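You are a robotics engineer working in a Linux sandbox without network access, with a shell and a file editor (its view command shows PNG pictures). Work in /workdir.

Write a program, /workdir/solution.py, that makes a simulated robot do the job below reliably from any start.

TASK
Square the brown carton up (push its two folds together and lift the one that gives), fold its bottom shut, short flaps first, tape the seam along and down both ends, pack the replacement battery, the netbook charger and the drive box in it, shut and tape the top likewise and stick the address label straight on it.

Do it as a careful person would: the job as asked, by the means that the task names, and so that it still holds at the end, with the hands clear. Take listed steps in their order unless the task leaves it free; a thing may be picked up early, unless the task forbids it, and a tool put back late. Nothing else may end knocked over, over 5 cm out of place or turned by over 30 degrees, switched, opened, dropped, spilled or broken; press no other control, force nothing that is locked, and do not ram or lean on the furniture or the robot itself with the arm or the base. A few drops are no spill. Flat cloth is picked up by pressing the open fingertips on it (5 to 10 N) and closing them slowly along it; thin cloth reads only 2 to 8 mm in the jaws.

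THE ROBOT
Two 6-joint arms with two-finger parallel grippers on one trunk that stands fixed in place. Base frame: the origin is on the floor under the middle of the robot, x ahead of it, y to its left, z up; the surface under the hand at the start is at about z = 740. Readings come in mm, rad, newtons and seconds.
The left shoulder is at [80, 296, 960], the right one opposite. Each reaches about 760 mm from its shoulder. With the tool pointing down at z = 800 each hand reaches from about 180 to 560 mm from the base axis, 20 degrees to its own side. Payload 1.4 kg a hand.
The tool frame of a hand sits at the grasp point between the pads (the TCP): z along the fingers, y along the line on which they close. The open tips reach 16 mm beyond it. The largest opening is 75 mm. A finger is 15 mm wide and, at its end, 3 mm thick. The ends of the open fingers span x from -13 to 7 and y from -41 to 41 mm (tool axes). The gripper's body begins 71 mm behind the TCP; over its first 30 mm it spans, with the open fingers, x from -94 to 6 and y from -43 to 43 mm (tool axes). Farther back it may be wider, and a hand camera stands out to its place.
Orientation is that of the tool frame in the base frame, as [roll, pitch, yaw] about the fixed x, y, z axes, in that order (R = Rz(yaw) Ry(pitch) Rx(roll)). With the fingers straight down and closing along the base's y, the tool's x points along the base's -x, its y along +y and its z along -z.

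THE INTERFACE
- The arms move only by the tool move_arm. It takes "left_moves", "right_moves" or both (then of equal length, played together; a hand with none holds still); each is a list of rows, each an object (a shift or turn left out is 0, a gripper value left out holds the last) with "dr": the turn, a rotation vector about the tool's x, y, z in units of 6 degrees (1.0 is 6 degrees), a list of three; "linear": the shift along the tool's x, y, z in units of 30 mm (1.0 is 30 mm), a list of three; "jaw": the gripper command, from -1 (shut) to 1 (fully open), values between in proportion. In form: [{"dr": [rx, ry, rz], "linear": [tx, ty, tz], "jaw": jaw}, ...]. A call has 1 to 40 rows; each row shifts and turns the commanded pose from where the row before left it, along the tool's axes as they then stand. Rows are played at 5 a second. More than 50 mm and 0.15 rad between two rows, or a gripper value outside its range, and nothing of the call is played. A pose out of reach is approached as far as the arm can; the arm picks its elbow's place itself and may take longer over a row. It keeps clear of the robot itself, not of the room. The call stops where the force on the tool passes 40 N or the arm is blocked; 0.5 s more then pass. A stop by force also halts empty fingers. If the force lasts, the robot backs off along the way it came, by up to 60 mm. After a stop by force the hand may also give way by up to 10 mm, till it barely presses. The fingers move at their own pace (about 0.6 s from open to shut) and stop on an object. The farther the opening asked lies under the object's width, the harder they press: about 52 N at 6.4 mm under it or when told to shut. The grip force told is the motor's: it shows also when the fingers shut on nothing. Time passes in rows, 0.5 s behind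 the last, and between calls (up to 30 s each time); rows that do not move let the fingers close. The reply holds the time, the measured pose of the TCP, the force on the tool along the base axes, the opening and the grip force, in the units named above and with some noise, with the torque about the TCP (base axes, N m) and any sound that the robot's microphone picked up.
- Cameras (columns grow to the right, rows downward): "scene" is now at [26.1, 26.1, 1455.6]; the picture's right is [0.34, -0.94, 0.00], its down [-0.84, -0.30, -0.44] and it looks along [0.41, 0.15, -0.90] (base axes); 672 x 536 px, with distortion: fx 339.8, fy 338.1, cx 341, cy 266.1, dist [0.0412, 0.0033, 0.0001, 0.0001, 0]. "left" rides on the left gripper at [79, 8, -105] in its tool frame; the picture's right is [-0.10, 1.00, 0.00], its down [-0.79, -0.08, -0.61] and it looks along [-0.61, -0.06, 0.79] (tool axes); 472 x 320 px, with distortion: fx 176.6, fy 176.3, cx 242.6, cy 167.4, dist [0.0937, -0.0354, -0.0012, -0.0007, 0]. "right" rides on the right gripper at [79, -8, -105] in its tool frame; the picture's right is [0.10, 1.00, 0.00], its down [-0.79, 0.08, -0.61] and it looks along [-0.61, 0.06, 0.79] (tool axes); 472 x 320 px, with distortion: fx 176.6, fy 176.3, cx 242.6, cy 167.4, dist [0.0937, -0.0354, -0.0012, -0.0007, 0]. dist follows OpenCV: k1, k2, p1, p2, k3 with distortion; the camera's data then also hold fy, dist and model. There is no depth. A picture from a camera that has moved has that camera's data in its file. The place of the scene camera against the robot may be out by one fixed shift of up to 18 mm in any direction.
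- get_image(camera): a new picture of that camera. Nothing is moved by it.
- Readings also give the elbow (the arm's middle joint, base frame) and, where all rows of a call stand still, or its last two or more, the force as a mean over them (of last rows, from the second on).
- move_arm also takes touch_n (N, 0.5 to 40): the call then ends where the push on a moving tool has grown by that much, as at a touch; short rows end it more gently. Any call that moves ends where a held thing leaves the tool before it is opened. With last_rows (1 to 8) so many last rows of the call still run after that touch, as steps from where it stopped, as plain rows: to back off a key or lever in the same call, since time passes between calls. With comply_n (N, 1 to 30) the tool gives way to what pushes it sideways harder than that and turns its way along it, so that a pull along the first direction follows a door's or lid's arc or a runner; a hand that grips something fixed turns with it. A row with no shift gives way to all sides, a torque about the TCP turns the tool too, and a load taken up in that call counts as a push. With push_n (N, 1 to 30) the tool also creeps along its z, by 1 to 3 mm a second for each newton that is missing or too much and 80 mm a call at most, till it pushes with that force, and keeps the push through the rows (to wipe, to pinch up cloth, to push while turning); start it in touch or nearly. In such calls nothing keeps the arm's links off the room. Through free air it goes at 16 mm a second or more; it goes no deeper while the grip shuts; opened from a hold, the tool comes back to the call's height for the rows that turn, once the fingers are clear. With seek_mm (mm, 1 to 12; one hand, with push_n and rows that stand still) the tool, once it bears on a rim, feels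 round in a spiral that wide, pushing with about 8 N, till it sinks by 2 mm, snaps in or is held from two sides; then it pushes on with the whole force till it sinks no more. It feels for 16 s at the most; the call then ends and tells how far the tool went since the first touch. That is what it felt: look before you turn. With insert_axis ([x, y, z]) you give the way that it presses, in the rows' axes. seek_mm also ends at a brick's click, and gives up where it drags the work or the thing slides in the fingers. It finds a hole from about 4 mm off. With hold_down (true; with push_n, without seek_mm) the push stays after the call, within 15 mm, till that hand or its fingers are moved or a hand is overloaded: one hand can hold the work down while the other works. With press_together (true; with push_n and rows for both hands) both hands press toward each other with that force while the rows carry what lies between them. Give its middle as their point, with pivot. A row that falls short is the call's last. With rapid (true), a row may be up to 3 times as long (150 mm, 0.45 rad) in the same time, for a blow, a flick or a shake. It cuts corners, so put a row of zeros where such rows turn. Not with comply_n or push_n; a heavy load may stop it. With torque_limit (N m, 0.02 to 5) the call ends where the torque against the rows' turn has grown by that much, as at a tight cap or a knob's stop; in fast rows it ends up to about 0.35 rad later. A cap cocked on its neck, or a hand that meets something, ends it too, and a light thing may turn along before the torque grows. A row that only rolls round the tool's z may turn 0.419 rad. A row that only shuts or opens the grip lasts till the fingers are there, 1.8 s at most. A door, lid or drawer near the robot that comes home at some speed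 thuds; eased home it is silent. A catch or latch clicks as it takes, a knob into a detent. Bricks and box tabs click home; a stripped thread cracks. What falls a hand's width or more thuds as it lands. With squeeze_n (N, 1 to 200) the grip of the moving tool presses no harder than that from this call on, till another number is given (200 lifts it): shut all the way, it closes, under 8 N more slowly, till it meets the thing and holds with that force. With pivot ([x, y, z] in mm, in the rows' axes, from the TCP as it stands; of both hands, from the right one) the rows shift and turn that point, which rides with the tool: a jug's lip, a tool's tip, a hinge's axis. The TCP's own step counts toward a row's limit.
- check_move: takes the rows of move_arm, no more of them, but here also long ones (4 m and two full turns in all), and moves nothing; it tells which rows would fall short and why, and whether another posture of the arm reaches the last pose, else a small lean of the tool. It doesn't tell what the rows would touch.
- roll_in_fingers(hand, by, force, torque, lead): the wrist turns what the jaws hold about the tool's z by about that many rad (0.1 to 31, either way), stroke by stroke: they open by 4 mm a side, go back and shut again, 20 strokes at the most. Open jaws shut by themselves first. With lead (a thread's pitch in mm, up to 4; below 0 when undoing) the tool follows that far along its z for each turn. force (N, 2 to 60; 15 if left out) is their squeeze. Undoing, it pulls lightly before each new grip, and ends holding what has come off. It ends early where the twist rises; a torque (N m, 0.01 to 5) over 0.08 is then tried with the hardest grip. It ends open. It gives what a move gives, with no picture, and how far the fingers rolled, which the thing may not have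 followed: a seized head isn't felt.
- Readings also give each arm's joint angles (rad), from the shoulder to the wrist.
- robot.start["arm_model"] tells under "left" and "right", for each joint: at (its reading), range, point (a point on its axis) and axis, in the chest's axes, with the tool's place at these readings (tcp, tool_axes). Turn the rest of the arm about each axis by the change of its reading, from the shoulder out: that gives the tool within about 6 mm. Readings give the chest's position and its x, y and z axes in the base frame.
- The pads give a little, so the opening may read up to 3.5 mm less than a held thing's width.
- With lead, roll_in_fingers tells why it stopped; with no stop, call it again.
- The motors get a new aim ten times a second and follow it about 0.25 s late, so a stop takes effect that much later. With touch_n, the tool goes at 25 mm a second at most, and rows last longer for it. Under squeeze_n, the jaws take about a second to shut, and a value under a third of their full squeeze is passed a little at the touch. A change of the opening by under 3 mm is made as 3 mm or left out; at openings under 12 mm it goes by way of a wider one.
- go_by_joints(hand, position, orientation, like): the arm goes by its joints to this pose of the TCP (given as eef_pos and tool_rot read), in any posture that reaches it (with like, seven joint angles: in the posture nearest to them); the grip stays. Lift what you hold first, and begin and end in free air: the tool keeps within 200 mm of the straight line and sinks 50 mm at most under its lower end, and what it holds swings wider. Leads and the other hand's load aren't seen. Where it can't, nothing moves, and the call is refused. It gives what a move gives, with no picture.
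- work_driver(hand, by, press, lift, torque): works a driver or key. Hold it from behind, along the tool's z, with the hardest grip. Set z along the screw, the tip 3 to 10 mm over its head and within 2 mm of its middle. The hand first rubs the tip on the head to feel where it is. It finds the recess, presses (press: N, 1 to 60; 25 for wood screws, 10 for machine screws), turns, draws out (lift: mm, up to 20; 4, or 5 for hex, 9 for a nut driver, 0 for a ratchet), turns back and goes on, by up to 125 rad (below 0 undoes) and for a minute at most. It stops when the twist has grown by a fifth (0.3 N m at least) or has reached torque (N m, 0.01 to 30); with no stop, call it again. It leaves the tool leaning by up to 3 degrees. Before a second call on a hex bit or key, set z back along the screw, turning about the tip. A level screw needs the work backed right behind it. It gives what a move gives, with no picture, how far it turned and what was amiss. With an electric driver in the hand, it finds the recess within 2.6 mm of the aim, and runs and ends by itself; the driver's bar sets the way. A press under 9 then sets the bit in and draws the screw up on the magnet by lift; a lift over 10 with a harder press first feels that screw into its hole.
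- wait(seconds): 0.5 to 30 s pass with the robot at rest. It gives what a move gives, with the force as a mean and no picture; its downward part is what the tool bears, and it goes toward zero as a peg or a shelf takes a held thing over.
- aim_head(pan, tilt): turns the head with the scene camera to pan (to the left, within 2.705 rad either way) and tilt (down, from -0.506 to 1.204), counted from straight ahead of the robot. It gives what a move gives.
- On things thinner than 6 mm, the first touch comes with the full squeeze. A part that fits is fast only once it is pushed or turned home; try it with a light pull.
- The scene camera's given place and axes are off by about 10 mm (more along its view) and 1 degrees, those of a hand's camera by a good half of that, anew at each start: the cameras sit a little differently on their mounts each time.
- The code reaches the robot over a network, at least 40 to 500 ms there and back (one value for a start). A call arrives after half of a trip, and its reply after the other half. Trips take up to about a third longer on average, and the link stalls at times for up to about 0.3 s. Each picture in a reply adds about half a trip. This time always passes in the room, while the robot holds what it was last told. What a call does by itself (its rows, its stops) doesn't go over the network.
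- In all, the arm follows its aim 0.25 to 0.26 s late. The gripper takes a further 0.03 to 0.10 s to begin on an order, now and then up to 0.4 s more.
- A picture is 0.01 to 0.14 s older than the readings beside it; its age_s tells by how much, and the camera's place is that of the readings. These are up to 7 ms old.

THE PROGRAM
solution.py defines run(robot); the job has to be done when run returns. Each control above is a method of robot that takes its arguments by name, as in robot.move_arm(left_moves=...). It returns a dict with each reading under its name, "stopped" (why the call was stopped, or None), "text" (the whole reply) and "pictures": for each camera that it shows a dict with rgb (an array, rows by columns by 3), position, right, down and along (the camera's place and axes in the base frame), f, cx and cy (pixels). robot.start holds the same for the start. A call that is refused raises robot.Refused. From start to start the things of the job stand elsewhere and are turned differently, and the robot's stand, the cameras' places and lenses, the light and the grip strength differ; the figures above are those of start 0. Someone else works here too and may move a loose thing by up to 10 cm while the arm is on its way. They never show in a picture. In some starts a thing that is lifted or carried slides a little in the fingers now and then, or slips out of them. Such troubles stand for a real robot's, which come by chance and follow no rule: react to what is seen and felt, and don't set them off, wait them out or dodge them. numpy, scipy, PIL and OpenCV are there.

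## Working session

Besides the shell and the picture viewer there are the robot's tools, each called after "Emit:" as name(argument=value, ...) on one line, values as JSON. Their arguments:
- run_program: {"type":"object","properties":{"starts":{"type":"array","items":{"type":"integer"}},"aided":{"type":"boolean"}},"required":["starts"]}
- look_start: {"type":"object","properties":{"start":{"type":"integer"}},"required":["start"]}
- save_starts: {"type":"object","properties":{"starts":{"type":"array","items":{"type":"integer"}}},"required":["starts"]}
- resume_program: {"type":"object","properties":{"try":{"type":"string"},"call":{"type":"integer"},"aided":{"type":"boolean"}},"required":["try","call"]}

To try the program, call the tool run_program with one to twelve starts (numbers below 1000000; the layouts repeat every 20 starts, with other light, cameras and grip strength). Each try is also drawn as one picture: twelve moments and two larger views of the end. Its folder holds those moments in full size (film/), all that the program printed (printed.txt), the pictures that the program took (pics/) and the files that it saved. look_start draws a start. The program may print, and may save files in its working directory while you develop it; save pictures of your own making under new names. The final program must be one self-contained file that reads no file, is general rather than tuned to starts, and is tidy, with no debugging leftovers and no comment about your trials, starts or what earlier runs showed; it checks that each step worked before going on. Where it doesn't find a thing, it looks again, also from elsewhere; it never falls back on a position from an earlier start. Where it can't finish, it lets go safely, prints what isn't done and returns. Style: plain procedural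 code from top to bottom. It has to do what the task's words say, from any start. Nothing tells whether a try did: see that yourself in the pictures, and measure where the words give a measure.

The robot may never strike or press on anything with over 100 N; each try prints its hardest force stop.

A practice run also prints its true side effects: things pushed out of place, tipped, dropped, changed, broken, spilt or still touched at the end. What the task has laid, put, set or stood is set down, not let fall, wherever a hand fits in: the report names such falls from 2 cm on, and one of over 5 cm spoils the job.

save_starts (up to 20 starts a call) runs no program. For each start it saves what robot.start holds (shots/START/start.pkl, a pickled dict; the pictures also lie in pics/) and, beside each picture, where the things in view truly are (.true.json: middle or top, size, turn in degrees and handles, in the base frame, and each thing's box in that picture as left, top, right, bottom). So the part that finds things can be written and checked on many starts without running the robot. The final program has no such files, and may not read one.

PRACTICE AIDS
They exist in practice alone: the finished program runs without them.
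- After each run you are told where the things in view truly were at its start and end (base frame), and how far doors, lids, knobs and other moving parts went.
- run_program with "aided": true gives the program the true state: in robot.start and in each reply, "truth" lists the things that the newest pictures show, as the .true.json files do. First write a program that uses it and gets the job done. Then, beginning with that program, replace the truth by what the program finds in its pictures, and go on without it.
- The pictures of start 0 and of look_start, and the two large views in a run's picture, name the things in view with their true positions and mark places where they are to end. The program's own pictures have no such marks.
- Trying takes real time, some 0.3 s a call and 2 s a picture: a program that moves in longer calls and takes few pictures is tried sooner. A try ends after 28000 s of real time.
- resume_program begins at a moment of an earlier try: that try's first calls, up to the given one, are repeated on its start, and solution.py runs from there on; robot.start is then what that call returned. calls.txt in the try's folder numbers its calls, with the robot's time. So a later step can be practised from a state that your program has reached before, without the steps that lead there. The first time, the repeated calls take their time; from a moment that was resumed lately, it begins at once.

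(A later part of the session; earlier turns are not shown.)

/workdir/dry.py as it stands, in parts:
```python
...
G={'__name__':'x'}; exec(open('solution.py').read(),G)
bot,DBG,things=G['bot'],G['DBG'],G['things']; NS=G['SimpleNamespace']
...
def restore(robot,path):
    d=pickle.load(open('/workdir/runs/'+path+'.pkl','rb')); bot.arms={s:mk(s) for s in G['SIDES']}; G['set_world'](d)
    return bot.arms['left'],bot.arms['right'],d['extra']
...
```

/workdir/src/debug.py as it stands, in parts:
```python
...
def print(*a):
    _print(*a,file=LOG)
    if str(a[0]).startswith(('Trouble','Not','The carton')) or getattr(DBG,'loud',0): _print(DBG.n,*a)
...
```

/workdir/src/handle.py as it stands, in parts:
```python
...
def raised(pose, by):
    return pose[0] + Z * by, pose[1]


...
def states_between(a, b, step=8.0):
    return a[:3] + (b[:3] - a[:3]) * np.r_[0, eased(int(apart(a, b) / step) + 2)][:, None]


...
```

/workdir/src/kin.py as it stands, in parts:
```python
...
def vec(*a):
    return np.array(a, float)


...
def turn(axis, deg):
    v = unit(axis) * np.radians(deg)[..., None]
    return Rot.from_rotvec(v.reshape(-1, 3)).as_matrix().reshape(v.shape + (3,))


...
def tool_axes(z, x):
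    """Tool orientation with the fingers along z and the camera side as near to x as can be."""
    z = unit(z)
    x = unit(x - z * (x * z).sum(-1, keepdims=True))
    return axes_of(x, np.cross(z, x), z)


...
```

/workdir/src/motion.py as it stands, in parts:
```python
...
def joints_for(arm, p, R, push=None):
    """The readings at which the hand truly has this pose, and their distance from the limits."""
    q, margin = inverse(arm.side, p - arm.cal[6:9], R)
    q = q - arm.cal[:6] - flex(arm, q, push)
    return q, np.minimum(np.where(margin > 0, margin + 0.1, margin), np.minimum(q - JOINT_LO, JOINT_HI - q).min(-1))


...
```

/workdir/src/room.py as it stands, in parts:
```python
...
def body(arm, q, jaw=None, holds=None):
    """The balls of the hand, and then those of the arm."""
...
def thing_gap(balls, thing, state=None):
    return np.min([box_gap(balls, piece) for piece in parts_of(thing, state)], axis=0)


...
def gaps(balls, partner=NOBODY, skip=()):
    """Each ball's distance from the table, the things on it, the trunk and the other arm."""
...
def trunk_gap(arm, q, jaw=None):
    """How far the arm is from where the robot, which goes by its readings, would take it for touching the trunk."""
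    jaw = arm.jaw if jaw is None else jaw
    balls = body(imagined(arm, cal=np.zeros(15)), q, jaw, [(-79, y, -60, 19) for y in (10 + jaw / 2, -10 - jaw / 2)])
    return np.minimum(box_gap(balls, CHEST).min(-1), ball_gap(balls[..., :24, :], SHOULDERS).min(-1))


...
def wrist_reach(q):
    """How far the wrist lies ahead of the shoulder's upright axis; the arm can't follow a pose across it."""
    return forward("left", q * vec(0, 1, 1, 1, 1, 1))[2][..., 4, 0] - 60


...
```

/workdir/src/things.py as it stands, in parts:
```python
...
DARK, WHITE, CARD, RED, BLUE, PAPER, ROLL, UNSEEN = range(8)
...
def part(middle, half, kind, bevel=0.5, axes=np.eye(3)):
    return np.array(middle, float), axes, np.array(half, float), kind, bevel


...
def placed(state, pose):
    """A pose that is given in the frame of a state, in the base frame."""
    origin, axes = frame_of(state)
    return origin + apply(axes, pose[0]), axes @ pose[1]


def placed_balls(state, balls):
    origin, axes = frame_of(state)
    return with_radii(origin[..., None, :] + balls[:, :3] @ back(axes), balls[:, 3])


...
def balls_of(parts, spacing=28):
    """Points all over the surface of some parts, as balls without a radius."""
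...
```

```bash
cd /workdir && cat runs/090_start42/leads.txt | head; grep -n "^ *2[34][0-9] " runs/090_start42/calls.txt | cut -c1-200 | sed -n 5,18p; cat > t71.py <<'EOF'
import sys,pickle,glob,numpy as np
exec(open('dry.py').read().split("DBG.dry=1")[0])
globals().update({k:v for k,v in G.items() if k not in('print','__name__')})
L,R,_=restore(None,'090_start42/ck_5')
a=vec(379.7,-67.7,-92.1); b=vec(440,0,-25)
grip=vec(0,-71.5+48*np.sin(np.radians(1.8)),161+48), turn(Y,-30)@tool_axes(-Z,-X)
for s in states_between(a,b,16):
    p=placed(s,raised(grip,2)); q,m=joints_for(L,*p); print(s.round(),p[0].round(),np.degrees(q).round(),np.degrees(m).round(),wrist_reach(q).round(),trunk_gap(L,q).round(),gaps(body(L,q),skip=('carton',)).min().round(), thing_gap(placed_balls(s,balls_of([part(Z*40,(113,73,40),CARD)],10)),things['feeder']).min().round())
EOF
python t71.py
```

```text
111 l dr 25.5 dp 121 [ 27. -84.  83.] [  3.7  -3.1  -4.9 -14.7 -14.3   4.9] F [-4. 22.  1.] 
111 r dr 25.2 dp 96 [-29.  81.  42.] [  4.   -0.5   2.    7.3 -22.7   5.6] F [  3. -22.  -3.] 
113 l dr 26.7 dp 123 [ 30. -83.  86.] [  3.3  -3.1  -4.9 -15.4 -15.    4.3] F [-2. 21. -1.] 
113 r dr 25.5 dp 94 [-20.  81.  45.] [  3.6  -0.4   1.    6.9 -23.6   5.9] F [  0. -20.  -2.] 
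115 l dr 23.3 dp 106 [ 23. -80.  65.] [  3.3  -0.2  -4.9 -14.9 -14.9   6. ] F [-6. 22.  4.] 
115 r dr 21.6 dp 83 [-20.  72.  36.] [  3.6  -0.1   0.9   6.4 -19.6   5.4] F [ -1. -20.  -2.] 
117 l dr 13.8 dp 76 [ 24. -52.  50.] [ 2.2 -2.7 -3.5 -6.9 -7.3  3.7] F [-2. 13. -4.] 
241 l dr 21.7 dp 107 [ 62.  66. -57.] [-4.3  5.1  0.8  2.8 17.4 -0.9] F [-14.   3.   7.] 
243 l dr 14.9 dp 69 [  4. -69.   0.] [  2.4   1.4  -1.4 -10.6  -7.2   4.8] F [-3. 12.  6.] 
244 l dr 17.3 dp 82 [  2. -82.   3.] [  2.2   3.5  -0.9 -14.9 -10.1   4.2] F [-7. 13. 11.] 
234:234 526.3 s get_image
235:235 530.4 s move_arm
236:236 531.7 s move_arm
237:237 533.0 s move_arm
238:238 534.3 s move_arm
239:239 535.6 s move_arm
240:240 538.4 s move_arm
241:241 543.6 s move_arm
242:242 545.2 s move_arm
243:243 546.7 s move_arm
244:244 548.4 s move_arm
245:245 549.9 s move_arm
246:246 550.1 s get_image
247:247 551.6 s move_arm
[380. -68. -92.] [310. -65. 951.] [ 51.  25.  82.  48.  69. -36.] 40.0 414.0 144.0 136.0 8.0
[383. -64. -88.] [313. -66. 951.] [ 51.  25.  83.  47.  71. -33.] 41.0 414.0 148.0 136.0 8.0
[388. -58. -83.] [319. -67. 951.] [ 51.  25.  83.  45.  74. -27.] 43.0 416.0 153.0 136.0 -2.0
[395. -51. -75.] [327. -69. 951.] [ 51.  25.  82.  44.  77. -21.] 44.0 420.0 162.0 136.0 10.0
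[402. -43. -67.] [338. -70. 951.] [ 51.  26.  81.  43.  81. -13.] 45.0 425.0 167.0 135.0 22.0
[410. -34. -59.] [350. -70. 951.] [51. 28. 79. 43. 85. -6.] 45.0 432.0 163.0 134.0 26.0
[418. -25. -50.] [364. -70. 951.] [50. 30. 76. 43. 89.  1.] 45.0 441.0 162.0 134.0 24.0
[425. -17. -42.] [378. -69. 951.] [50. 32. 73. 45. 93.  7.] 43.0 449.0 163.0 134.0 16.0
[431. -10. -35.] [392. -67. 951.] [49. 34. 69. 47. 96. 13.] 39.0 458.0 161.0 135.0 21.0
[437.  -4. -29.] [403. -65. 951.] [48. 36. 65. 49. 98. 17.] 35.0 465.0 158.0 136.0 26.0
[440.   0. -25.] [410. -63. 951.] [ 48.  38.  63.  51. 100.  20.] 32.0 470.0 156.0 138.0 30.0
```

```bash
cd /workdir && grep -h '^79[45] ' runs/090_start40/leads.txt; for s in 43 50; do echo "#### $s"; grep '^work' runs/090_start$s/log.txt; sed -n '/===== 7/,/===== 8/p' runs/090_start$s/log.txt | grep -v 'fit \(leaf\|gun\|drive\|charg\|batt\|feed\)\|heard: rip\|centre'| cut -c1-170 | head -48; done
```

```text
795 l dr 6.8 dp 47 [-19. -40.  17.] [ 4.1 -1.4  1.7  0.3 -6.2  1. ] F [1. 3. 1.] STOP
795 r dr 18.6 dp 92 [13. 58. 71.] [ 2.2 -1.6 -3.7 -9.4 -7.  -2.6] F [ 0. -1. -0.] STOP
#### 43
work 8 [425.  80. 165.] [ 5.8 22.6  6.6] 134.1359510706548 16.881265849791617
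===== 7 tape the bottom t 758.7
take gun right 22.0
   fit carton scene 0.57 0.39 0.54 [426.5  78.6 167.7 161.   91.   85.8  49.6  46.    4. ]
    l p [344.7  95.9 925. ] err [ 2.7 -2.1  7.1] [-0.7 -0.7  0. ] felt [  2.9  -0.9 -19.2] F [-2.  0. 18.] w 30.0
29.999999999999993 [ 88.   -0.  177.9]
#368 held c [424.  79. 856.] -13.0 n [   0    0 -100] lw:87
   in hand gun ('right', 'left', 'scene') [0.8 0.1 0.8] [-1.4  0.3  3.3 -0.1 -0.3 -0.1]
    r p [ 560.6   50.3 1046.7] err [ 1.5 -1.9 -3.9] [-0.4  0.7 -0.4] felt [-0. -0.  0.] F [ 3.  1. -6.] w 21.7
    r p [ 560.1   53.3 1050.5] err [ 1.   1.1 -0. ] [ 0.3 -0.5  0.3] felt [-0. -0.  0.] F [ 0. -0. -5.] w 21.7
   (-134, -36) [ 1. -0.  2.] [-0. -0. -0.]
   (-126, -36) [ 7. -1.  1.] [ 1. -0. -1.]
   (-125, -36) [1. 2. 0.] [ 6. -1. -1.]
   (-125, -26) [ 1. -2.  5.] [ 5. -1. -1.]
   (-125, -13) [1. 0. 3.] [ 4. -2. -1.]
   (-126, -11) [-6. -5.  1.] [0. 1. 1.]
   (-126, 18) [ 1.  5. -5.] [-0. -1. -1.]
   (-102, 19) [-1.  0. -1.] [ 0. -1. -1.]
   (-97, 13) [ 0.  0. -2.] [-0. -0. -1.]
   (-95, 12) [ 3. -1.  1.] [ 1. -1. -7.]
   (-85, 12) [-4. -2.  3.] [  1.  -0. -11.]
   (-55, 12) [-3.  0.  3.] [  1.  -1. -12.]
  [398] STOP stopped in row 14 (right hand): the arm was blocked; the commanded pose is now the measured one
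   (-20, 12) [ 4.  6. -3.] [ 0.  0. -0.]
Trouble: the tape gun ran off its way
  [401] heard: snap
   in hand gun ('right',) [0.8] [-2.  -0.1  8.4 -0.3  3.6 -0.2]
  [410] right hand out of reach, approached as far as the arm can: row 1 (row 1: the arm can't take that pose from this posture; short by 0.0 mm and 0.052 rad)
#415  gun true [443.0, -421.0, 769.0] 41.0 0 mine [ 446.  -427.3   41.8]
   fit carton scene 0.61 0.59 0.59 [429.9  78.5 167.3 161.   90.9  85.5  85.3  91.1   0.7]
take gun right 21.7
   fit carton scene 0.51 0.46 0.37 [432.7  76.4 167.9 161.   91.   85.   85.3  88.4   5.4]
    l p [335.3 103.6 922.9] err [-8.8  5.8  5. ] [ 1.3  2.1 -0.1] felt [  5.1  -1.8 -22.4] F [-4.  2. 22.] w 30.4
29.999999999999993 [ 88.    0.  177.9]
#438 held c [427.  78. 856.] -13.0 n [   0    0 -100] lw:87
   in hand gun ('right', 'left', 'scene') [0.8 0.1 0.8] [-1.2  0.2  3.9 -0.   0.  -0.3]
    r p [ 561.7   49.5 1042.1] err [ 0.1 -3.5 -8.1] [-0.6  1.4 -0.4] felt [ 0.1  0.  -0.1] F [-2. -1. -6.] w 21.7
    r p [ 561.4   52.8 1047.9] err [-0.3 -0.2 -2.3] [-0.1  0.3 -0. ] felt [-0.  -0.   0.1] F [ 0.  0. -4.] w 21.7
   (-134, -36) [ 0. -2. -2.] [0. 1. 0.]
   (-126, -36) [ 5. -1. -3.] [1. 1. 1.]
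   (-125, -36) [ 0.  1. -3.] [6. 1. 1.]
   (-125, -26) [1. 2. 4.] [ 6. -1.  0.]
   (-125, -13) [ 1. -1.  3.] [ 5. -0.  1.]
   (-126, -11) [-8. -6.  9.] [0. 1. 1.]
   (-126, 18) [ 2.  6. -7.] [ 0. -0.  0.]
   (-102, 19) [-3. -2.  0.] [0. 1. 0.]
   (-97, 13) [ 2. -1. -2.] [ 0.  1. -0.]
   (-95, 12) [ 3. -1.  1.] [ 1.  1. -6.]
   (-85, 12) [-5.  0.  2.] [  1.   0. -11.]
#### 50
work 3 [425. 120. 175.] [ 3.  27.  21.8] 29.72117500843339 13.70965346958242
===== 7 tape the bottom t 841.0
   fit carton scene 0.59 0.60 0.59 [419.4 119.   -6.4 161.   88.5  86.3  51.6  48.6   2.6]
take gun right 21.8
  [395] STOP stopped in row 26 (right hand): the arm was blocked; the commanded pose is now the measured one
   fit carton scene 0.50 0.48 0.50 [418.  117.9 173.5 161.   88.5  86.5  51.6  49.8   1.3]
    l p [333.6 127.3 923.6] err [ 1.6 -1.5  5.8] [-0.6 -0.5  0.1] felt [  3.2  -0.6 -19.1] F [-2.  1. 18.] w 29.2
29.999999999999993 [ 88.    0.  177.9]
#406 held c [420. 122. 856.] -5.0 n [   0    0 -100] lw:87
   in hand gun ('right', 'left', 'scene') [0.7 0.  0.8] [-3.4  0.2 -4.5 -0.1  2.6 -0.2]
    r p [ 552.8   99.6 1050.8] err [ 1.3 -0.7 -3.1] [-0.5  1.1 -0.3] felt [-0. -0.  0.] F [ 5.  3. -2.] w 21.8
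    r p [ 551.8   99.4 1054.5] err [ 0.4 -0.8  0.6] [-0.1  0.3 -0.3] felt [ 0.   0.1 -0.1] F [-2. -0. -4.] w 21.8
   (-134, -36) [-2.  1. -0.] [0. 0. 0.]
   (-126, -36) [ 5. -1. -1.] [ 1.  0. -0.]
   (-125, -36) [ 0. -3.  2.] [ 6.  1. -0.]
   (-125, -26) [1. 1. 4.] [ 5. -1.  0.]
   (-125, -13) [2. 1. 1.] [ 5. -0.  0.]
   (-126, -11) [-7. -7.  9.] [0. 1. 0.]
   (-126, 18) [ 4.  6. -9.] [-0. -0. -0.]
  [428] STOP stopped in row 11 (right hand): the arm was blocked; the commanded pose is now the measured one
   (-102, 19) [ 5.  3. -9.] [ 0. -0. -0.]
Trouble: the tape gun ran off its way
  [433] heard: snap
  [434] heard: thud
  [434] STOP stopped in row 17 (right hand): the held thing left the tool; the commanded pose is now the measured one
   fit carton scene 0.55 0.54 0.54 [418.6 118.2 173.7 161.   88.4  86.8  86.   88.5   1.1]
moved gun [ 577.  -312.5   58.9] [ 590.5 -344.8    8. ]
Trouble: the right arm finds no free way
   fit carton scene 0.55 0.56 0.56 [417.8 118.  173.7 161.   88.2  87.2  83.   87.8   0.5]
Trouble: the right arm finds no free way
Not done 7 tape the bottom
```

```bash
cd /workdir && echo 43; awk '$1>=385 && $1<=400 || $1>=465 && $1<=470 || $1>=540&&$1<=545' runs/090_start43/leads.txt; echo 50; awk '$1>=390' runs/090_start50/leads.txt; echo; echo ALL STOPS; for s in 40 41 42 43 44 45 46 47 48 49 50 51; do grep -h 'STOP' runs/090_start$s/leads.txt | sed "s/^/$s: /"; done | cut -c1-130; grep -h 'STOP' runs/090_start*/log.txt | grep -v blocked | cut -c1-140
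```

```text
43
392 r dr 17.9 dp 79 [-25. -10. -74.] [ 0.2  2.2  2.7 10.3 -0.7  3.6] F [2. 1. 6.] 
397 r dr 18.6 dp 83 [-27. -11. -77.] [ 0.3  2.2  2.7 10.9 -1.2  4.1] F [2. 1. 7.] 
398 r dr 20.1 dp 92 [-28. -15. -86.] [ 0.2  2.4  2.8 11.8 -1.6  5.1] F [-0. -0.  1.] STOP
468 r dr 18.5 dp 81 [-26. -11. -76.] [ 0.2  2.3  2.4 10.9 -1.2  4.3] F [4. 2. 7.] 
469 r dr 19.8 dp 89 [-29. -14. -83.] [ 0.4  2.2  2.6 12.  -1.6  4.9] F [0. 0. 0.] STOP
542 r dr 18.4 dp 83 [-31. -13. -75.] [ 0.3  2.   2.8 10.9 -1.4  4.1] F [4. 2. 8.] 
543 r dr 19.8 dp 91 [-33. -16. -84.] [ 0.5  2.2  2.8 11.9 -1.9  5. ] F [ 1. -0. -0.] STOP
50
395 r dr 12.7 dp 67 [-1.  0. 67.] [ 0.  -2.6 -1.7 -7.8 -0.4 -0.7] F [-2. -1. -2.] STOP
405 l dr 13.8 dp 69 [-44.  27. -46.] [-0.   4.   4.2  5.6 -1.4  0. ] F [-2.  1. 18.] 
428 r dr 11.4 dp 62 [ 0.  0. 62.] [ 0.  -2.4 -2.2 -5.8 -0.3 -1.5] F [ 0. -1. -1.] STOP
434 r dr 10.0 dp 95 [-18.  11. -92.] [ 0.1  9.7  3.2 -3.  -2.2 -1.4] F [-1. -0.  0.] STOP

ALL STOPS
40: 193 l dr 3.0 dp 8 [-7. -3.  2.] [ 0.4 -1.3 -0.8  2.  -2.8  0.9] F [0. 1. 2.] STOP
40: 519 l dr 4.3 dp 15 [ 6. 11.  9.] [-0.7 -2.1 -0.7  1.   3.2 -1.5] F [ 0. -1. -1.] STOP
40: 795 l dr 6.8 dp 47 [-19. -40.  17.] [ 4.1 -1.4  1.7  0.3 -6.2  1. ] F [1. 3. 1.] STOP
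40: 795 r dr 18.6 dp 92 [13. 58. 71.] [ 2.2 -1.6 -3.7 -9.4 -7.  -2.6] F [ 0. -1. -0.] STOP
43: 159 r dr 2.7 dp 12 [-7.  6.  7.] [ 0.6 -1.5 -0.8  2.1 -2.4  0.9] F [1. 0. 1.] STOP
43: 332 r dr 1.7 dp 79 [-15.   6. -77.] [  0.4   8.9   4.6 -12.2   0.8   1. ] F [ 0. -2.  9.] STOP
43: 398 r dr 20.1 dp 92 [-28. -15. -86.] [ 0.2  2.4  2.8 11.8 -1.6  5.1] F [-0. -0.  1.] STOP
43: 469 r dr 19.8 dp 89 [-29. -14. -83.] [ 0.4  2.2  2.6 12.  -1.6  4.9] F [0. 0. 0.] STOP
43: 543 r dr 19.8 dp 91 [-33. -16. -84.] [ 0.5  2.2  2.8 11.9 -1.9  5. ] F [ 1. -0. -0.] STOP
44: 194 r dr 4.6 dp 13 [-11.   6.  -3.] [ 0.6 -1.1 -0.4  0.8 -4.2  1. ] F [1. 0. 0.] STOP
44: 531 r dr 3.1 dp 12 [  3. -11.   5.] [-0.7 -1.8 -0.1  1.9  2.6 -1.7] F [-1.  2. -3.] STOP
44: 790 l dr 2.5 dp 9 [ 8. -0. -5.] [ 0.   1.3 -1.4 -1.   0.9 -1.4] F [-1.  0.  0.] STOP
44: 790 r dr 29.6 dp 138 [-85. -67. -86.] [-1.1  5.   4.1 16.8  8.5  4.2] F [-1. -3.  4.] STOP
45: 183 r dr 3.6 dp 17 [-8. 11.  9.] [ 0.8 -1.1 -2.   1.7 -2.6  1.5] F [ 0.  0. -0.] STOP
45: 920 r dr 4.1 dp 42 [ -4.  20. -37.] [ 1.   4.5  0.7 -2.7 -3.2  1. ] F [ 2. -0. -1.] STOP
46: 106 r dr 18.6 dp 165 [ -78.  -32. -142.] [ 1.5 13.5 -0.9  5.7  1.   0.5] F [-7. -6.  2.] STOP
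46: 239 r dr 1.8 dp 6 [-5.  3.  2.] [ 0.5 -0.9 -0.6  2.  -1.5  0.3] F [ 1. -0.  0.] STOP
46: 407 r dr 1.8 dp 43 [ 11.  12. -40.] [ 1.2  5.  -0.4 -4.8 -1.8  1.3] F [ 3. -2.  3.] STOP
46: 582 r dr 2.7 dp 12 [ 5. -8.  8.] [-0.6 -1.7 -0.2  0.7  2.  -0.6] F [-1.  1.  1.] STOP
47: 157 l dr 29.8 dp 149 [  16. -102.  107.] [  4.5  -3.9  -4.7 -18.4 -15.5   5.9] F [-1.  1. -1.] STOP
47: 157 r dr 28.1 dp 111 [-20.  98.  47.] [  4.6   0.1   1.5   9.9 -24.7   6.5] F [ 0. -2. -0.] STOP
47: 193 r dr 3.6 dp 14 [-10.   4.  -9.] [ 0.7  0.5 -0.2  1.2 -3.2  1. ] F [ 0.  0. -1.] STOP
49: 230 r dr 3.5 dp 12 [-10.   5.   5.] [ 0.8 -1.7 -0.8  1.9 -3.   1.3] F [ 0.  0. -0.] STOP
50: 202 l dr 3.3 dp 12 [-8. -8.  5.] [ 0.7 -1.3 -1.   1.5 -2.8  1.1] F [ 0. -0. -0.] STOP
50: 395 r dr 12.7 dp 67 [-1.  0. 67.] [ 0.  -2.6 -1.7 -7.8 -0.4 -0.7] F [-2. -1. -2.] STOP
50: 428 r dr 11.4 dp 62 [ 0.  0. 62.] [ 0.  -2.4 -2.2 -5.8 -0.3 -1.5] F [ 0. -1. -1.] STOP
50: 434 r dr 10.0 dp 95 [-18.  11. -92.] [ 0.1  9.7  3.2 -3.  -2.2 -1.4] F [-1. -0.  0.] STOP
51: 183 l dr 24.8 dp 134 [-19. -99.  88.] [  6.   -4.2  -0.7 -14.5 -16.2   5.5] F [2. 1. 1.] STOP
51: 183 r dr 26.7 dp 124 [-15. 112.  50.] [  6.   -0.9   1.2   9.9 -24.2   6.1] F [ 0. -2. -0.] STOP
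51: 185 l dr 25.2 dp 140 [ -27. -106.   87.] [  7.   -3.1  -2.5 -13.3 -16.7   5.7] F [0. 1. 0.] STOP
51: 185 r dr 27.0 dp 125 [-10. 115.  48.] [  6.3  -0.4   0.8   9.1 -25.    5.9] F [-0. -2. -0.] STOP
51: 225 r dr 1.3 dp 4 [-3.  1. -2.] [ 0.2 -0.1  0.   1.  -0.7 -0.1] F [0. 0. 0.] STOP
51: 226 r dr 5.5 dp 22 [-16.   2. -16.] [ 0.6  0.   1.1  2.7 -3.7  0. ] F [ 0. -0.  1.] STOP
51: 737 l dr 2.9 dp 10 [6. 7. 5.] [-0.4 -0.8 -1.1  1.3  2.5 -0.8] F [-1. -0. -2.] STOP
51: 918 l dr 9.8 dp 139 [ -12.   41. -132.] [ 0.1 11.2  4.6 -7.1  4.2  1. ] F [ 0. -0.  4.] STOP
  [193] STOP stopped in row 6 (left hand): the held thing left the tool; the commanded pose is now the measured one
  [519] STOP stopped in row 6 (left hand): the held thing left the tool; the commanded pose is now the measured one
  [159] STOP stopped in row 7 (right hand): the held thing left the tool; the commanded pose is now the measured one
  [332] STOP stopped in row 1 (right hand): the force on the tool passed its limit at 40 N (the readings are from after the stop); the comma
  [194] STOP stopped in row 6 (right hand): the held thing left the tool; the commanded pose is now the measured one
  [531] STOP stopped in row 6 (right hand): the held thing left the tool; the commanded pose is now the measured one
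  [183] STOP stopped in row 6 (right hand): the held thing left the tool; the commanded pose is now the measured one
  [920] STOP stopped in row 1 (right hand): the force on the tool passed its limit at 40 N (the readings are from after the stop); the comma
  [239] STOP stopped in row 6 (right hand): the held thing left the tool; the commanded pose is now the measured one
  [407] STOP stopped in row 1 (right hand): the force on the tool passed its limit at 40 N (the readings are from after the stop); the comma
  [582] STOP stopped in row 6 (right hand): the held thing left the tool; the commanded pose is now the measured one
  [193] STOP stopped in row 6 (right hand): the held thing left the tool; the commanded pose is now the measured one
  [230] STOP stopped in row 6 (right hand): the held thing left the tool; the commanded pose is now the measured one
  [202] STOP stopped in row 7 (left hand): the held thing left the tool; the commanded pose is now the measured one
  [434] STOP stopped in row 17 (right hand): the held thing left the tool; the commanded pose is now the measured one
  [225] STOP stopped in row 6 (right hand): the held thing left the tool; the commanded pose is now the measured one
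  [226] STOP stopped in row 1 (right hand): the held thing left the tool; the commanded pose is now the measured one
  [737] STOP stopped in row 7 (left hand): the held thing left the tool; the commanded pose is now the measured one
```

```bash
cd /workdir && cat > t72.py <<'EOF'
import glob,re,numpy as np
rows=[]
for f in glob.glob('runs/*/leads.txt'):
    for l in open(f):
        m=re.match(r'(\d+) (\w) dr (\S+) dp (\d+) \[(.*?)\] \[(.*?)\] F \[(.*?)\] ?(STOP)?',l)
        if m:
            v=lambda s:np.array(s.split(),float)
            rows.append((f[5:16],int(m[1]),m[2],float(m[3]),int(m[4]),v(m[5]),v(m[6]),v(m[7]),bool(m[8])))
ok=[r for r in rows if not r[8]]
print(len(ok))
for lo in range(0,30,2):
    g=[r for r in ok if lo<=np.linalg.norm(r[7])<lo+2]
    if g:
        g.sort(key=lambda r:-r[4]); print(lo,len(g),[(r[4],r[3],round(-r[5]@r[7]/r[4])) for r in g[:4]],g[0][:3],g[0][5],g[0][6])
EOF
python t72.py; grep -n "blocked" runs/090_start50/calls.txt | head -3; sed -n '395p;428p' runs/090_start50/calls.txt | cut -c1-300
```

```text
457
2 9 [(579, 154.4, 3), (95, 15.3, -3), (85, 18.0, 0), (64, 2.1, 2)] ('078_start20', 719, 'l') [-24. 254. 520.] [-91.1 -33.1 -77.1  32.8 -12.4  64.2]
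4 29 [(185, 16.8, -2), (87, 17.3, 5), (87, 19.1, 5), (86, 18.6, 5)] ('078_start20', 724, 'r') [ -16.  -17. -183.] [ 0.5 16.2  3.9 -3.4 -2.7 -1.5]
6 87 [(465, 122.3, 5), (94, 17.4, 6), (89, 18.9, 7), (89, 18.1, 7)] ('078_start20', 720, 'l') [ 43. 246. 392.] [-72.8 -30.3 -58.5  30.1  -8.   43.6]
8 46 [(96, 17.8, 8), (95, 16.7, 8), (92, 17.2, 8), (92, 18.0, 8)] ('078_start20', 441, 'r') [-29. -21. -89.] [-0.1  1.9  4.4 10.3 -2.2  3.3]
10 26 [(83, 16.7, 7), (81, 17.2, 11), (80, 15.3, 11), (79, 15.8, 9)] ('090_start40', 793, 'r') [12. 52. 64.] [ 1.9 -1.5 -3.4 -8.2 -6.4 -2.4]
12 34 [(94, 20.0, 9), (85, 16.6, 7), (83, 14.2, 10), (83, 14.5, 11)] ('090_start44', 788, 'r') [-53. -46. -63.] [-1.   3.7  2.7 10.8  5.9  3.1]
14 38 [(107, 21.7, 10), (88, 15.7, 11), (88, 15.4, 10), (84, 13.8, 10)] ('090_start42', 241, 'l') [ 62.  66. -57.] [-4.3  5.1  0.8  2.8 17.4 -0.9]
16 26 [(113, 24.1, 10), (92, 18.1, 14), (92, 18.0, 11), (86, 14.3, 10)] ('090_start44', 789, 'r') [-67. -55. -73.] [-1.1  4.3  3.3 13.4  7.   3.5]
18 17 [(106, 11.8, 15), (98, 20.0, 12), (97, 19.6, 11), (85, 17.6, 12)] ('090_start51', 914, 'l') [-24.  43. -94.] [ 0.6  5.1  8.3 -1.8  2.4  1. ]
20 35 [(123, 26.7, 15), (111, 24.9, 19), (111, 24.9, 19), (109, 24.4, 20)] ('090_start42', 113, 'l') [ 30. -83.  86.] [  3.3  -3.1  -4.9 -15.4 -15.    4.3]
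22 46 [(129, 26.9, 20), (121, 25.5, 15), (115, 25.6, 21), (115, 26.6, 20)] ('090_start44', 157, 'l') [ 25. -92.  86.] [  3.8  -3.4  -4.8 -15.1 -16.7   5.8]
24 34 [(143, 25.7, 16), (136, 32.3, 21), (132, 32.4, 22), (128, 31.5, 21)] ('077_start20', 415, 'l') [-41. 114. -75.] [-0.5  7.   5.6 11.6  9.8 -2.6]
26 13 [(142, 16.3, 16), (140, 24.3, 17), (137, 32.3, 24), (130, 12.0, 21)] ('090_start46', 105, 'r') [ -66.  -29. -122.] [ 1.1 11.1  0.2  4.6  1.   0.8]
28 7 [(127, 32.1, 19), (123, 24.9, 20), (123, 17.1, 22), (120, 30.2, 25)] ('077_start20', 430, 'l') [  68.   38. -100.] [  0.9   4.6   0.6 -29.4  12.5  -7.5]
395 884.1 s move_arm
428 955.3 s move_arm
```

```bash
cd /workdir && cat >> t72.py <<'EOF'
print()
ok=[r for r in ok if r[4]<150]
for c in (3,8):
    ok.sort(key=lambda r:-(r[4]-c*np.linalg.norm(r[7])))
    for r in ok[:12]: print(c,r[:5],r[5],r[6],r[7])
EOF
python t72.py | tail -24; for s in 40 44 45 46 47 51; do grep -h ' r ' runs/090_start$s/leads.txt | awk '$1>330 && $1<520' | cut -c1-100 | head -7;  done
```

```text
3 ('077_start20', 446, 'l', 15.3, 95) [-28.   5. -90.] [ 2.8  8.4  1.6  1.4 10.6 -0.6] [-2. -1. -3.]
3 ('077_start20', 448, 'l', 18.0, 85) [ 55. -53.  37.] [27.7 -0.7 -5.4  1.8 30.8  4. ] [0. 2. 2.]
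3 ('078_start20', 440, 'r', 17.4, 94) [-29. -19. -87.] [ 0.   2.   4.5 10.1 -1.2  2. ] [ 2. -0.  6.]
3 ('090_start40', 889, 'r', 18.6, 86) [-28. -16. -80.] [ 0.2  2.2  2.2 11.8 -1.3  4.6] [ 1. -0.  5.]
3 ('089_start22', 425, 'r', 17.3, 87) [-23. -14. -83.] [ 0.3  1.9  2.9 10.8 -1.8  5.4] [1. 2. 5.]
3 ('090_start51', 556, 'r', 19.1, 87) [-26. -17. -81.] [ 0.1  1.7  2.9 11.3 -1.8  5.9] [2. 1. 5.]
3 ('078_start20', 441, 'r', 17.8, 96) [-29. -21. -89.] [-0.1  1.9  4.4 10.3 -2.2  3.3] [2. 2. 8.]
3 ('077_start20', 415, 'l', 25.7, 143) [-41. 114. -75.] [-0.5  7.   5.6 11.6  9.8 -2.6] [-0. -4. 24.]
3 ('090_start51', 1120, 'r', 18.1, 86) [-28. -19. -79.] [-0.1  2.2  2.6 11.1 -1.6  4.2] [2. 0. 5.]
3 ('078_start20', 449, 'r', 14.7, 86) [-25. -17. -81.] [ 0.4  1.7  4.6  7.6 -3.8  5.7] [2. 1. 5.]
3 ('078_start20', 442, 'r', 16.7, 95) [-26. -22. -88.] [-0.   1.7  4.9  9.1 -3.   4.4] [3. 1. 8.]
3 ('081_start22', 866, 'r', 18.1, 88) [-28. -18. -82.] [ 0.4  2.1  2.6 11.2 -1.9  6.2] [2. 0. 6.]
8 ('077_start20', 446, 'l', 15.3, 95) [-28.   5. -90.] [ 2.8  8.4  1.6  1.4 10.6 -0.6] [-2. -1. -3.]
8 ('077_start20', 448, 'l', 18.0, 85) [ 55. -53.  37.] [27.7 -0.7 -5.4  1.8 30.8  4. ] [0. 2. 2.]
8 ('081_start21', 128, 'l', 2.1, 64) [ 3.  8. 63.] [ -3.3 -16.6  -5.8  22.4  -2.   -4. ] [ 0. -1. -2.]
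8 ('090_start40', 889, 'r', 18.6, 86) [-28. -16. -80.] [ 0.2  2.2  2.2 11.8 -1.3  4.6] [ 1. -0.  5.]
8 ('078_start20', 587, 'l', 109.1, 63) [  0.  -6. -63.] [ 11.2   2.3  16.1 -14.8  -6.7 -97.5] [2. 0. 1.]
8 ('078_start20', 589, 'l', 108.2, 64) [  1.  -7. -63.] [ 11.2   2.3  16.2 -14.8  -6.8 -96.6] [2. 1. 1.]
8 ('078_start20', 440, 'r', 17.4, 94) [-29. -19. -87.] [ 0.   2.   4.5 10.1 -1.2  2. ] [ 2. -0.  6.]
8 ('089_start22', 425, 'r', 17.3, 87) [-23. -14. -83.] [ 0.3  1.9  2.9 10.8 -1.8  5.4] [1. 2. 5.]
8 ('090_start51', 556, 'r', 19.1, 87) [-26. -17. -81.] [ 0.1  1.7  2.9 11.3 -1.8  5.9] [2. 1. 5.]
8 ('090_start51', 1120, 'r', 18.1, 86) [-28. -19. -79.] [-0.1  2.2  2.6 11.1 -1.6  4.2] [2. 0. 5.]
8 ('078_start20', 528, 'l', 3.4, 62) [ 1. 18. 59.] [-3.6 -4.2 -8.8 13.4 -1.9 -5.4] [ 1. -1. -2.]
8 ('078_start20', 449, 'r', 14.7, 86) [-25. -17. -81.] [ 0.4  1.7  4.6  7.6 -3.8  5.7] [2. 1. 5.]
332 r dr 11.6 dp 65 [-32. -18. -54.] [ 0.6  2.9  2.4  5.3 -0.6  2. ] F [ 2. -1.  8.] 
333 r dr 12.5 dp 71 [-31. -24. -59.] [0.5 3.1 3.  5.5 0.8 2.1] F [ 1. -1. 10.] 
334 r dr 11.2 dp 62 [-29. -24. -49.] [0.4 1.7 3.  5.5 1.  2.1] F [3. 1. 9.] 
413 r dr 17.2 dp 78 [-25.  -6. -74.] [ 0.6  2.   2.5 10.6 -0.6  3.1] F [4. 0. 7.] 
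418 r dr 17.5 dp 82 [-26.  -8. -77.] [ 0.6  2.   2.8 10.5 -0.8  3.6] F [5. 2. 6.] 
419 r dr 18.3 dp 85 [-26. -11. -80.] [ 0.6  2.1  2.4 11.4 -1.1  4.5] F [ 2. -0.  6.] 
420 r dr 18.1 dp 88 [-26. -13. -83.] [ 0.5  1.9  2.7 11.2 -2.   5.7] F [2. 1. 7.] 
338 r dr 12.1 dp 67 [-31. -25. -54.] [-0.2  3.5  3.1  4.8  1.1  1.5] F [-4. -4. 15.] 
339 r dr 14.6 dp 78 [-32. -36. -62.] [-0.3  4.   3.3  6.   3.9  1.6] F [-5. -3. 18.] 
423 r dr 15.1 dp 64 [-27.  -4. -58.] [ 0.6  0.8  2.4 10.4  0.4  2.1] F [3. 0. 5.] 
428 r dr 15.8 dp 69 [-28.  -6. -63.] [ 0.8  0.9  2.7 10.5  0.4  2.7] F [4. 0. 7.] 
429 r dr 16.9 dp 75 [-29.  -8. -69.] [ 0.8  1.3  2.4 11.1 -0.5  3.9] F [ 2. -0.  6.] 
430 r dr 16.6 dp 78 [-26. -12. -73.] [ 0.7  1.2  2.6 10.9 -1.1  4.8] F [2. 2. 6.] 
438 r dr 14.5 dp 72 [-22. -11. -67.] [ 0.9  1.3  2.4  9.5 -1.7  5.9] F [2. 0. 5.] 
331 r dr 13.7 dp 78 [-38. -27. -63.] [0.4 3.9 3.2 5.9 0.3 1.8] F [-2. -2. 14.] 
410 r dr 15.2 dp 72 [-27. -10. -66.] [ 0.1  1.3  2.7 10.  -0.9  2.1] F [2. 0. 7.] 
415 r dr 16.3 dp 75 [-28. -12. -68.] [ 0.3  1.2  2.3 11.2 -0.8  3.1] F [4. 1. 8.] 
416 r dr 16.4 dp 77 [-28. -13. -71.] [ 0.4  1.3  2.3 11.1 -1.4  4.2] F [3. 2. 7.] 
417 r dr 15.4 dp 75 [-23. -16. -70.] [ 0.3  1.2  2.3 10.7 -1.9  5.1] F [2. 0. 6.] 
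422 r dr 12.8 dp 67 [-19. -12. -63.] [ 0.5  1.5  2.4  8.3 -2.2  5.6] F [ 0. -0.  6.] 
382 r dr 11.7 dp 67 [-26. -26. -56.] [-0.   4.   2.7  4.5  2.9  0.3] F [-3. -2. 15.] 
383 r dr 14.1 dp 76 [-30. -32. -62.] [-0.1  4.5  2.9  5.4  3.8  1.7] F [-5. -3. 16.] 
407 r dr 1.8 dp 43 [ 11.  12. -40.] [ 1.2  5.  -0.4 -4.8 -1.8  1.3] F [ 3. -2.  3.] STOP
470 r dr 16.8 dp 72 [-22.  -4. -68.] [0.5 2.3 2.5 9.5 0.5 3.4] F [3. 0. 8.] 
475 r dr 17.5 dp 75 [-25.  -5. -71.] [ 0.7  2.3  2.5 10.  -0.   3.9] F [ 2. -2.  6.] 
476 r dr 18.2 dp 81 [-24.  -9. -77.] [ 0.5  2.6  2.5 10.6 -0.4  4.5] F [ 1. -1.  6.] 
477 r dr 17.9 dp 84 [-23. -11. -80.] [ 0.5  2.5  2.6 10.5 -1.   5.4] F [ 2. -0.  6.] 
334 r dr 11.3 dp 63 [-25. -23. -52.] [0.7 3.7 3.3 3.1 4.8 0.5] F [-1. -3. 16.] 
414 r dr 16.5 dp 68 [-27.  -4. -62.] [ 0.6  1.4  2.6 10.   0.1  3.4] F [2. 2. 7.] 
419 r dr 17.2 dp 73 [-29.  -6. -66.] [ 0.8  1.5  2.6 10.5 -0.3  3.7] F [2. 1. 7.] 
420 r dr 18.3 dp 79 [-30. -10. -72.] [ 0.7  1.5  2.6 11.3 -0.7  4.7] F [ 1. -1.  6.] 
421 r dr 18.3 dp 82 [-28. -13. -76.] [ 0.8  1.6  2.4 11.5 -1.3  5.8] F [4. 2. 7.] 
429 r dr 16.3 dp 77 [-23. -13. -73.] [ 0.8  1.7  2.3 10.4 -1.8  6.6] F [1. 1. 8.] 
369 r dr 10.6 dp 63 [-29. -17. -54.] [ 0.5  3.3  2.7  3.9 -0.5  1.5] F [-2. -3. 10.] 
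370 r dr 12.4 dp 76 [-28. -27. -66.] [0.3 4.1 3.4 4.1 1.9 1.7] F [-2. -3. 14.] 
371 r dr 13.8 dp 84 [-29. -33. -71.] [0.1 4.6 3.5 4.8 2.7 1.7] F [-3. -4. 15.] 
456 r dr 18.0 dp 80 [-27.  -9. -75.] [ 0.3  2.   2.6 10.8 -0.9  3.8] F [3. 0. 7.] 
461 r dr 18.3 dp 84 [-28. -11. -78.] [ 0.3  1.9  2.9 11.  -1.1  3.9] F [2. 1. 7.] 
462 r dr 18.9 dp 87 [-28. -15. -81.] [ 0.2  1.9  2.8 11.4 -1.5  5. ] F [2. 0. 8.] 
463 r dr 18.6 dp 89 [-27. -16. -84.] [ 0.4  1.7  3.  11.3 -2.   6.1] F [ 2. -1.  7.] 
```

```bash
cd /workdir && ctx(){ grep -v 'fit \(leaf\|gun\|drive\|charg\|batt\|feed\)\|heard: rip\|centre' runs/090_start$1/log.txt | grep -B$3 -A$4 -m1 "$2" | cut -c1-165; echo ---; }; ctx 43 '\[332\]' 4 3; ctx 45 '\[920\]' 3 2; ctx 46 '\[407\]' 3 3; ctx 46 '\[106\]' 4 4; ctx 44 '\[790\]' 5 4;  ctx 51 '\[183\]' 3 8; ctx 51 '\[918\]' 6 6
```

```text
#316 done c [424.  79. 856.] -13.0 n [   0    0 -100] bbf:52 fbf:52 lw:87
== checkpoint 6 call 316
===== 6 lay the tape gun ready t 702.1
ready [ 467.2 -410.5   10.6] [ 437.2 -425.5   40.6] 20.516224502209333 [54.1 66.9 31.3 70.  60.1]
  [332] STOP stopped in row 1 (right hand): the force on the tool passed its limit at 40 N (the readings are from after the stop); the commanded pose is now the meas
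take gun right 21.7
   in hand gun ('right',) [1.] [-1.1  0.2 -7.2 -0.   0.   0.2]
#344  gun true [440.0, -421.0, 769.0] 40.0 0 mine [ 444.1 -422.    40.9]
---
== checkpoint 14 call 907
===== 14 put the tape gun back t 2142.8
   fit carton scene 0.57 0.57 0.57 [443.   43.5 155.3]
  [920] STOP stopped in row 1 (right hand): the force on the tool passed its limit at 40 N (the readings are from after the stop); the commanded pose is now the meas
take gun right 21.8
   in hand gun ('right',) [0.6] [ 0.   0.1  2.6  0.  -1.6  0.2]
---
== checkpoint 6 call 388
===== 6 lay the tape gun ready t 878.0
ready [ 481.9 -524.4   16.6] [ 481.9 -524.4   36.6] 22.407390255889077 [32.2 43.9  3.2 52.6 58.9]
  [407] STOP stopped in row 1 (right hand): the force on the tool passed its limit at 40 N (the readings are from after the stop); the commanded pose is now the meas
take gun right 21.8
   in hand gun ('right',) [1.] [ 8.9  0.1  3.1  0.1 -0.3 -0.1]
#423  gun true [492.0, -523.0, 769.0] 36.0 0 mine [ 485.  -522.5   36.2]
---
take battery left 45.8
   in hand battery ('left',) [1.] [-0.3 -0.   2.   0.   0.3 -0.4]
#93  battery true [457.0, 228.0, 749.0] -176.0 0 mine [443.4 232.1   3.6]
move drive box 1 right [578.  73.  75.] [267. 208.  90.] 45.0 ()
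  [106] STOP stopped in row 3 (right hand): the arm was blocked (hand on something outside); the commanded pose is now the measured one
take drive box right 55.0
   in hand drive box ('right',) [0.5] [-3.3 -0.2  0.9 -0.1 -1.3 -0.1]
  [116] right hand out of reach, approached as far as the arm can: row 1 (row 1: the arm can't take that pose from this posture; short by 0.0 mm and 0.052 rad)
#121  drive box true [283.0, 209.0, 751.0] 89.0 0 mine [266.8 216.8  89.4]
---
#774 lg34 c [416. -42. 787.] -25.0 n [  0   0 100] btf:40 ltf:82 lw:87 rtf:88
     [ 1.2  3.7 -4. ] [5. 3. 7.] [-1.  -2.8 -0.2] [-4. -4.  2.]
#777 lg55 c [416. -42. 787.] -25.0 n [  0   0 100] btf:58 ltf:85 lw:87 rtf:88
     [ 0.5  2.5 -5.6] [5. 3. 6.] [-0.8 -2.  -0.4] [-3. -4.  3.]
#785 off c [414. -44. 787.] -26.0 n [  0   0 100] btf:51 ltf:84 lw:87 rtf:88
  [790] STOP stopped in row 3 (right hand): the arm was blocked (hand on something outside); the commanded pose is now the measured one
#795 lg15 c [418. -36. 787.] -22.0 n [  0   0 100] btf:69 ftf:21 ltf:87 lw:87 rtf:89
     [-2.1 -4.5 -1.7] [-5. -5.  1.] [ 2.7  6.8 -3.5] [13.  5. 15.]
#799 lg34 c [418. -36. 787.] -22.0 n [  0   0 100] btf:70 ftf:36 ltf:88 lw:87 rtf:89
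     [-0.7 -3.4 -3.7] [-5. -3.  2.] [ 1.4  4.3 -3.2] [14.  5. 15.]
---
   touch 4.147805647941027 2.678692333884669
   at 4.971443112985412 9.144064881024406
#182 lift 3 h 5.0 9.6 c [ 467. -224.  746.] -94.0 n [100  -6   0] 
  [183] STOP stopped in row 5 (left hand): the arm was blocked (hand on something outside); the commanded pose is now the measured one
#184 lift 0 h 6.6 10.4 c [ 466. -224.  747.] -94.0 n [100  -7   0] 
  [185] STOP stopped in row 8 (left hand): the arm was blocked (hand on something outside); the commanded pose is now the measured one
#186 lift 0 h 6.6 25.1 c [ 466. -224.  753.] -94.0 n [100  -7   0] lw:6
#188 lift 7 h 3.7 38.1 c [ 466. -222.  760.] -94.0 n [100  -7   0] lw:13
#190 th15 c [ 466. -221.  762.] -94.0 n [100  -7   0] lw:15
    r p [ 441.5 -371.8  806.6] err [-2.5  3.   2.7] [ 0.9  0.8 -0.2] felt [ 1.1 13.3 -2.6] F [  2. -18.   0.] w 50.8
    l p [459.  -27.8 758. ] err [-1.2 -0.5 -1.5] [-0.1 -0.  -0.1] felt [ -0.9 -13.2   0.6] F [-10.  20.   1.] w 0.0
#192 th25 c [ 458. -216.  772.] -94.0 n [100  -7   0] lw:23
---
move drive box 12 right [ 388. -287.   91.] [ 367. -219.  106.] 0.0 ()
move drive box 12 right [ 392. -264.   95.] [ 367. -219.  110.] 0.0 ()
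take drive box right 55.1
   in hand drive box ('right',) [1.] [ 0.8  0.2 -0.9 -0.  -1.1  0. ]
#904  drive box true [367.0, -226.0, 751.0] 109.0 0 mine [ 363.9 -220.2  110.1]
pack drive box [ 50. -18.] left [np.float64(6.0), np.float64(-90.0), np.float64(5.0), np.float64(-90.0)]
  [918] STOP stopped in row 1 (left hand): the arm was blocked (hand on something outside); the commanded pose is now the measured one
take drive box left 55.3
   in hand drive box ('left',) [0.8] [ 4.   0.2 -4.7  0.1  2.8 -0. ]
    l p [366.5  36.9 777.1] err [-1.4  1.9 -0.5] [0.  0.1 0.1] felt [-0.1  0.2  0.3] F [-1.  1. -1.] w 55.2
     near b21/p6:4 b19/p0:5 b10/p4:6 b19/p1:6
#943 out c [402.  72. 787.] 71.0 n [  0   0 100] btf:-6 lw:87
   true in carton [53.9 -8.8 18. ] -179.68820871946798 0
---
```

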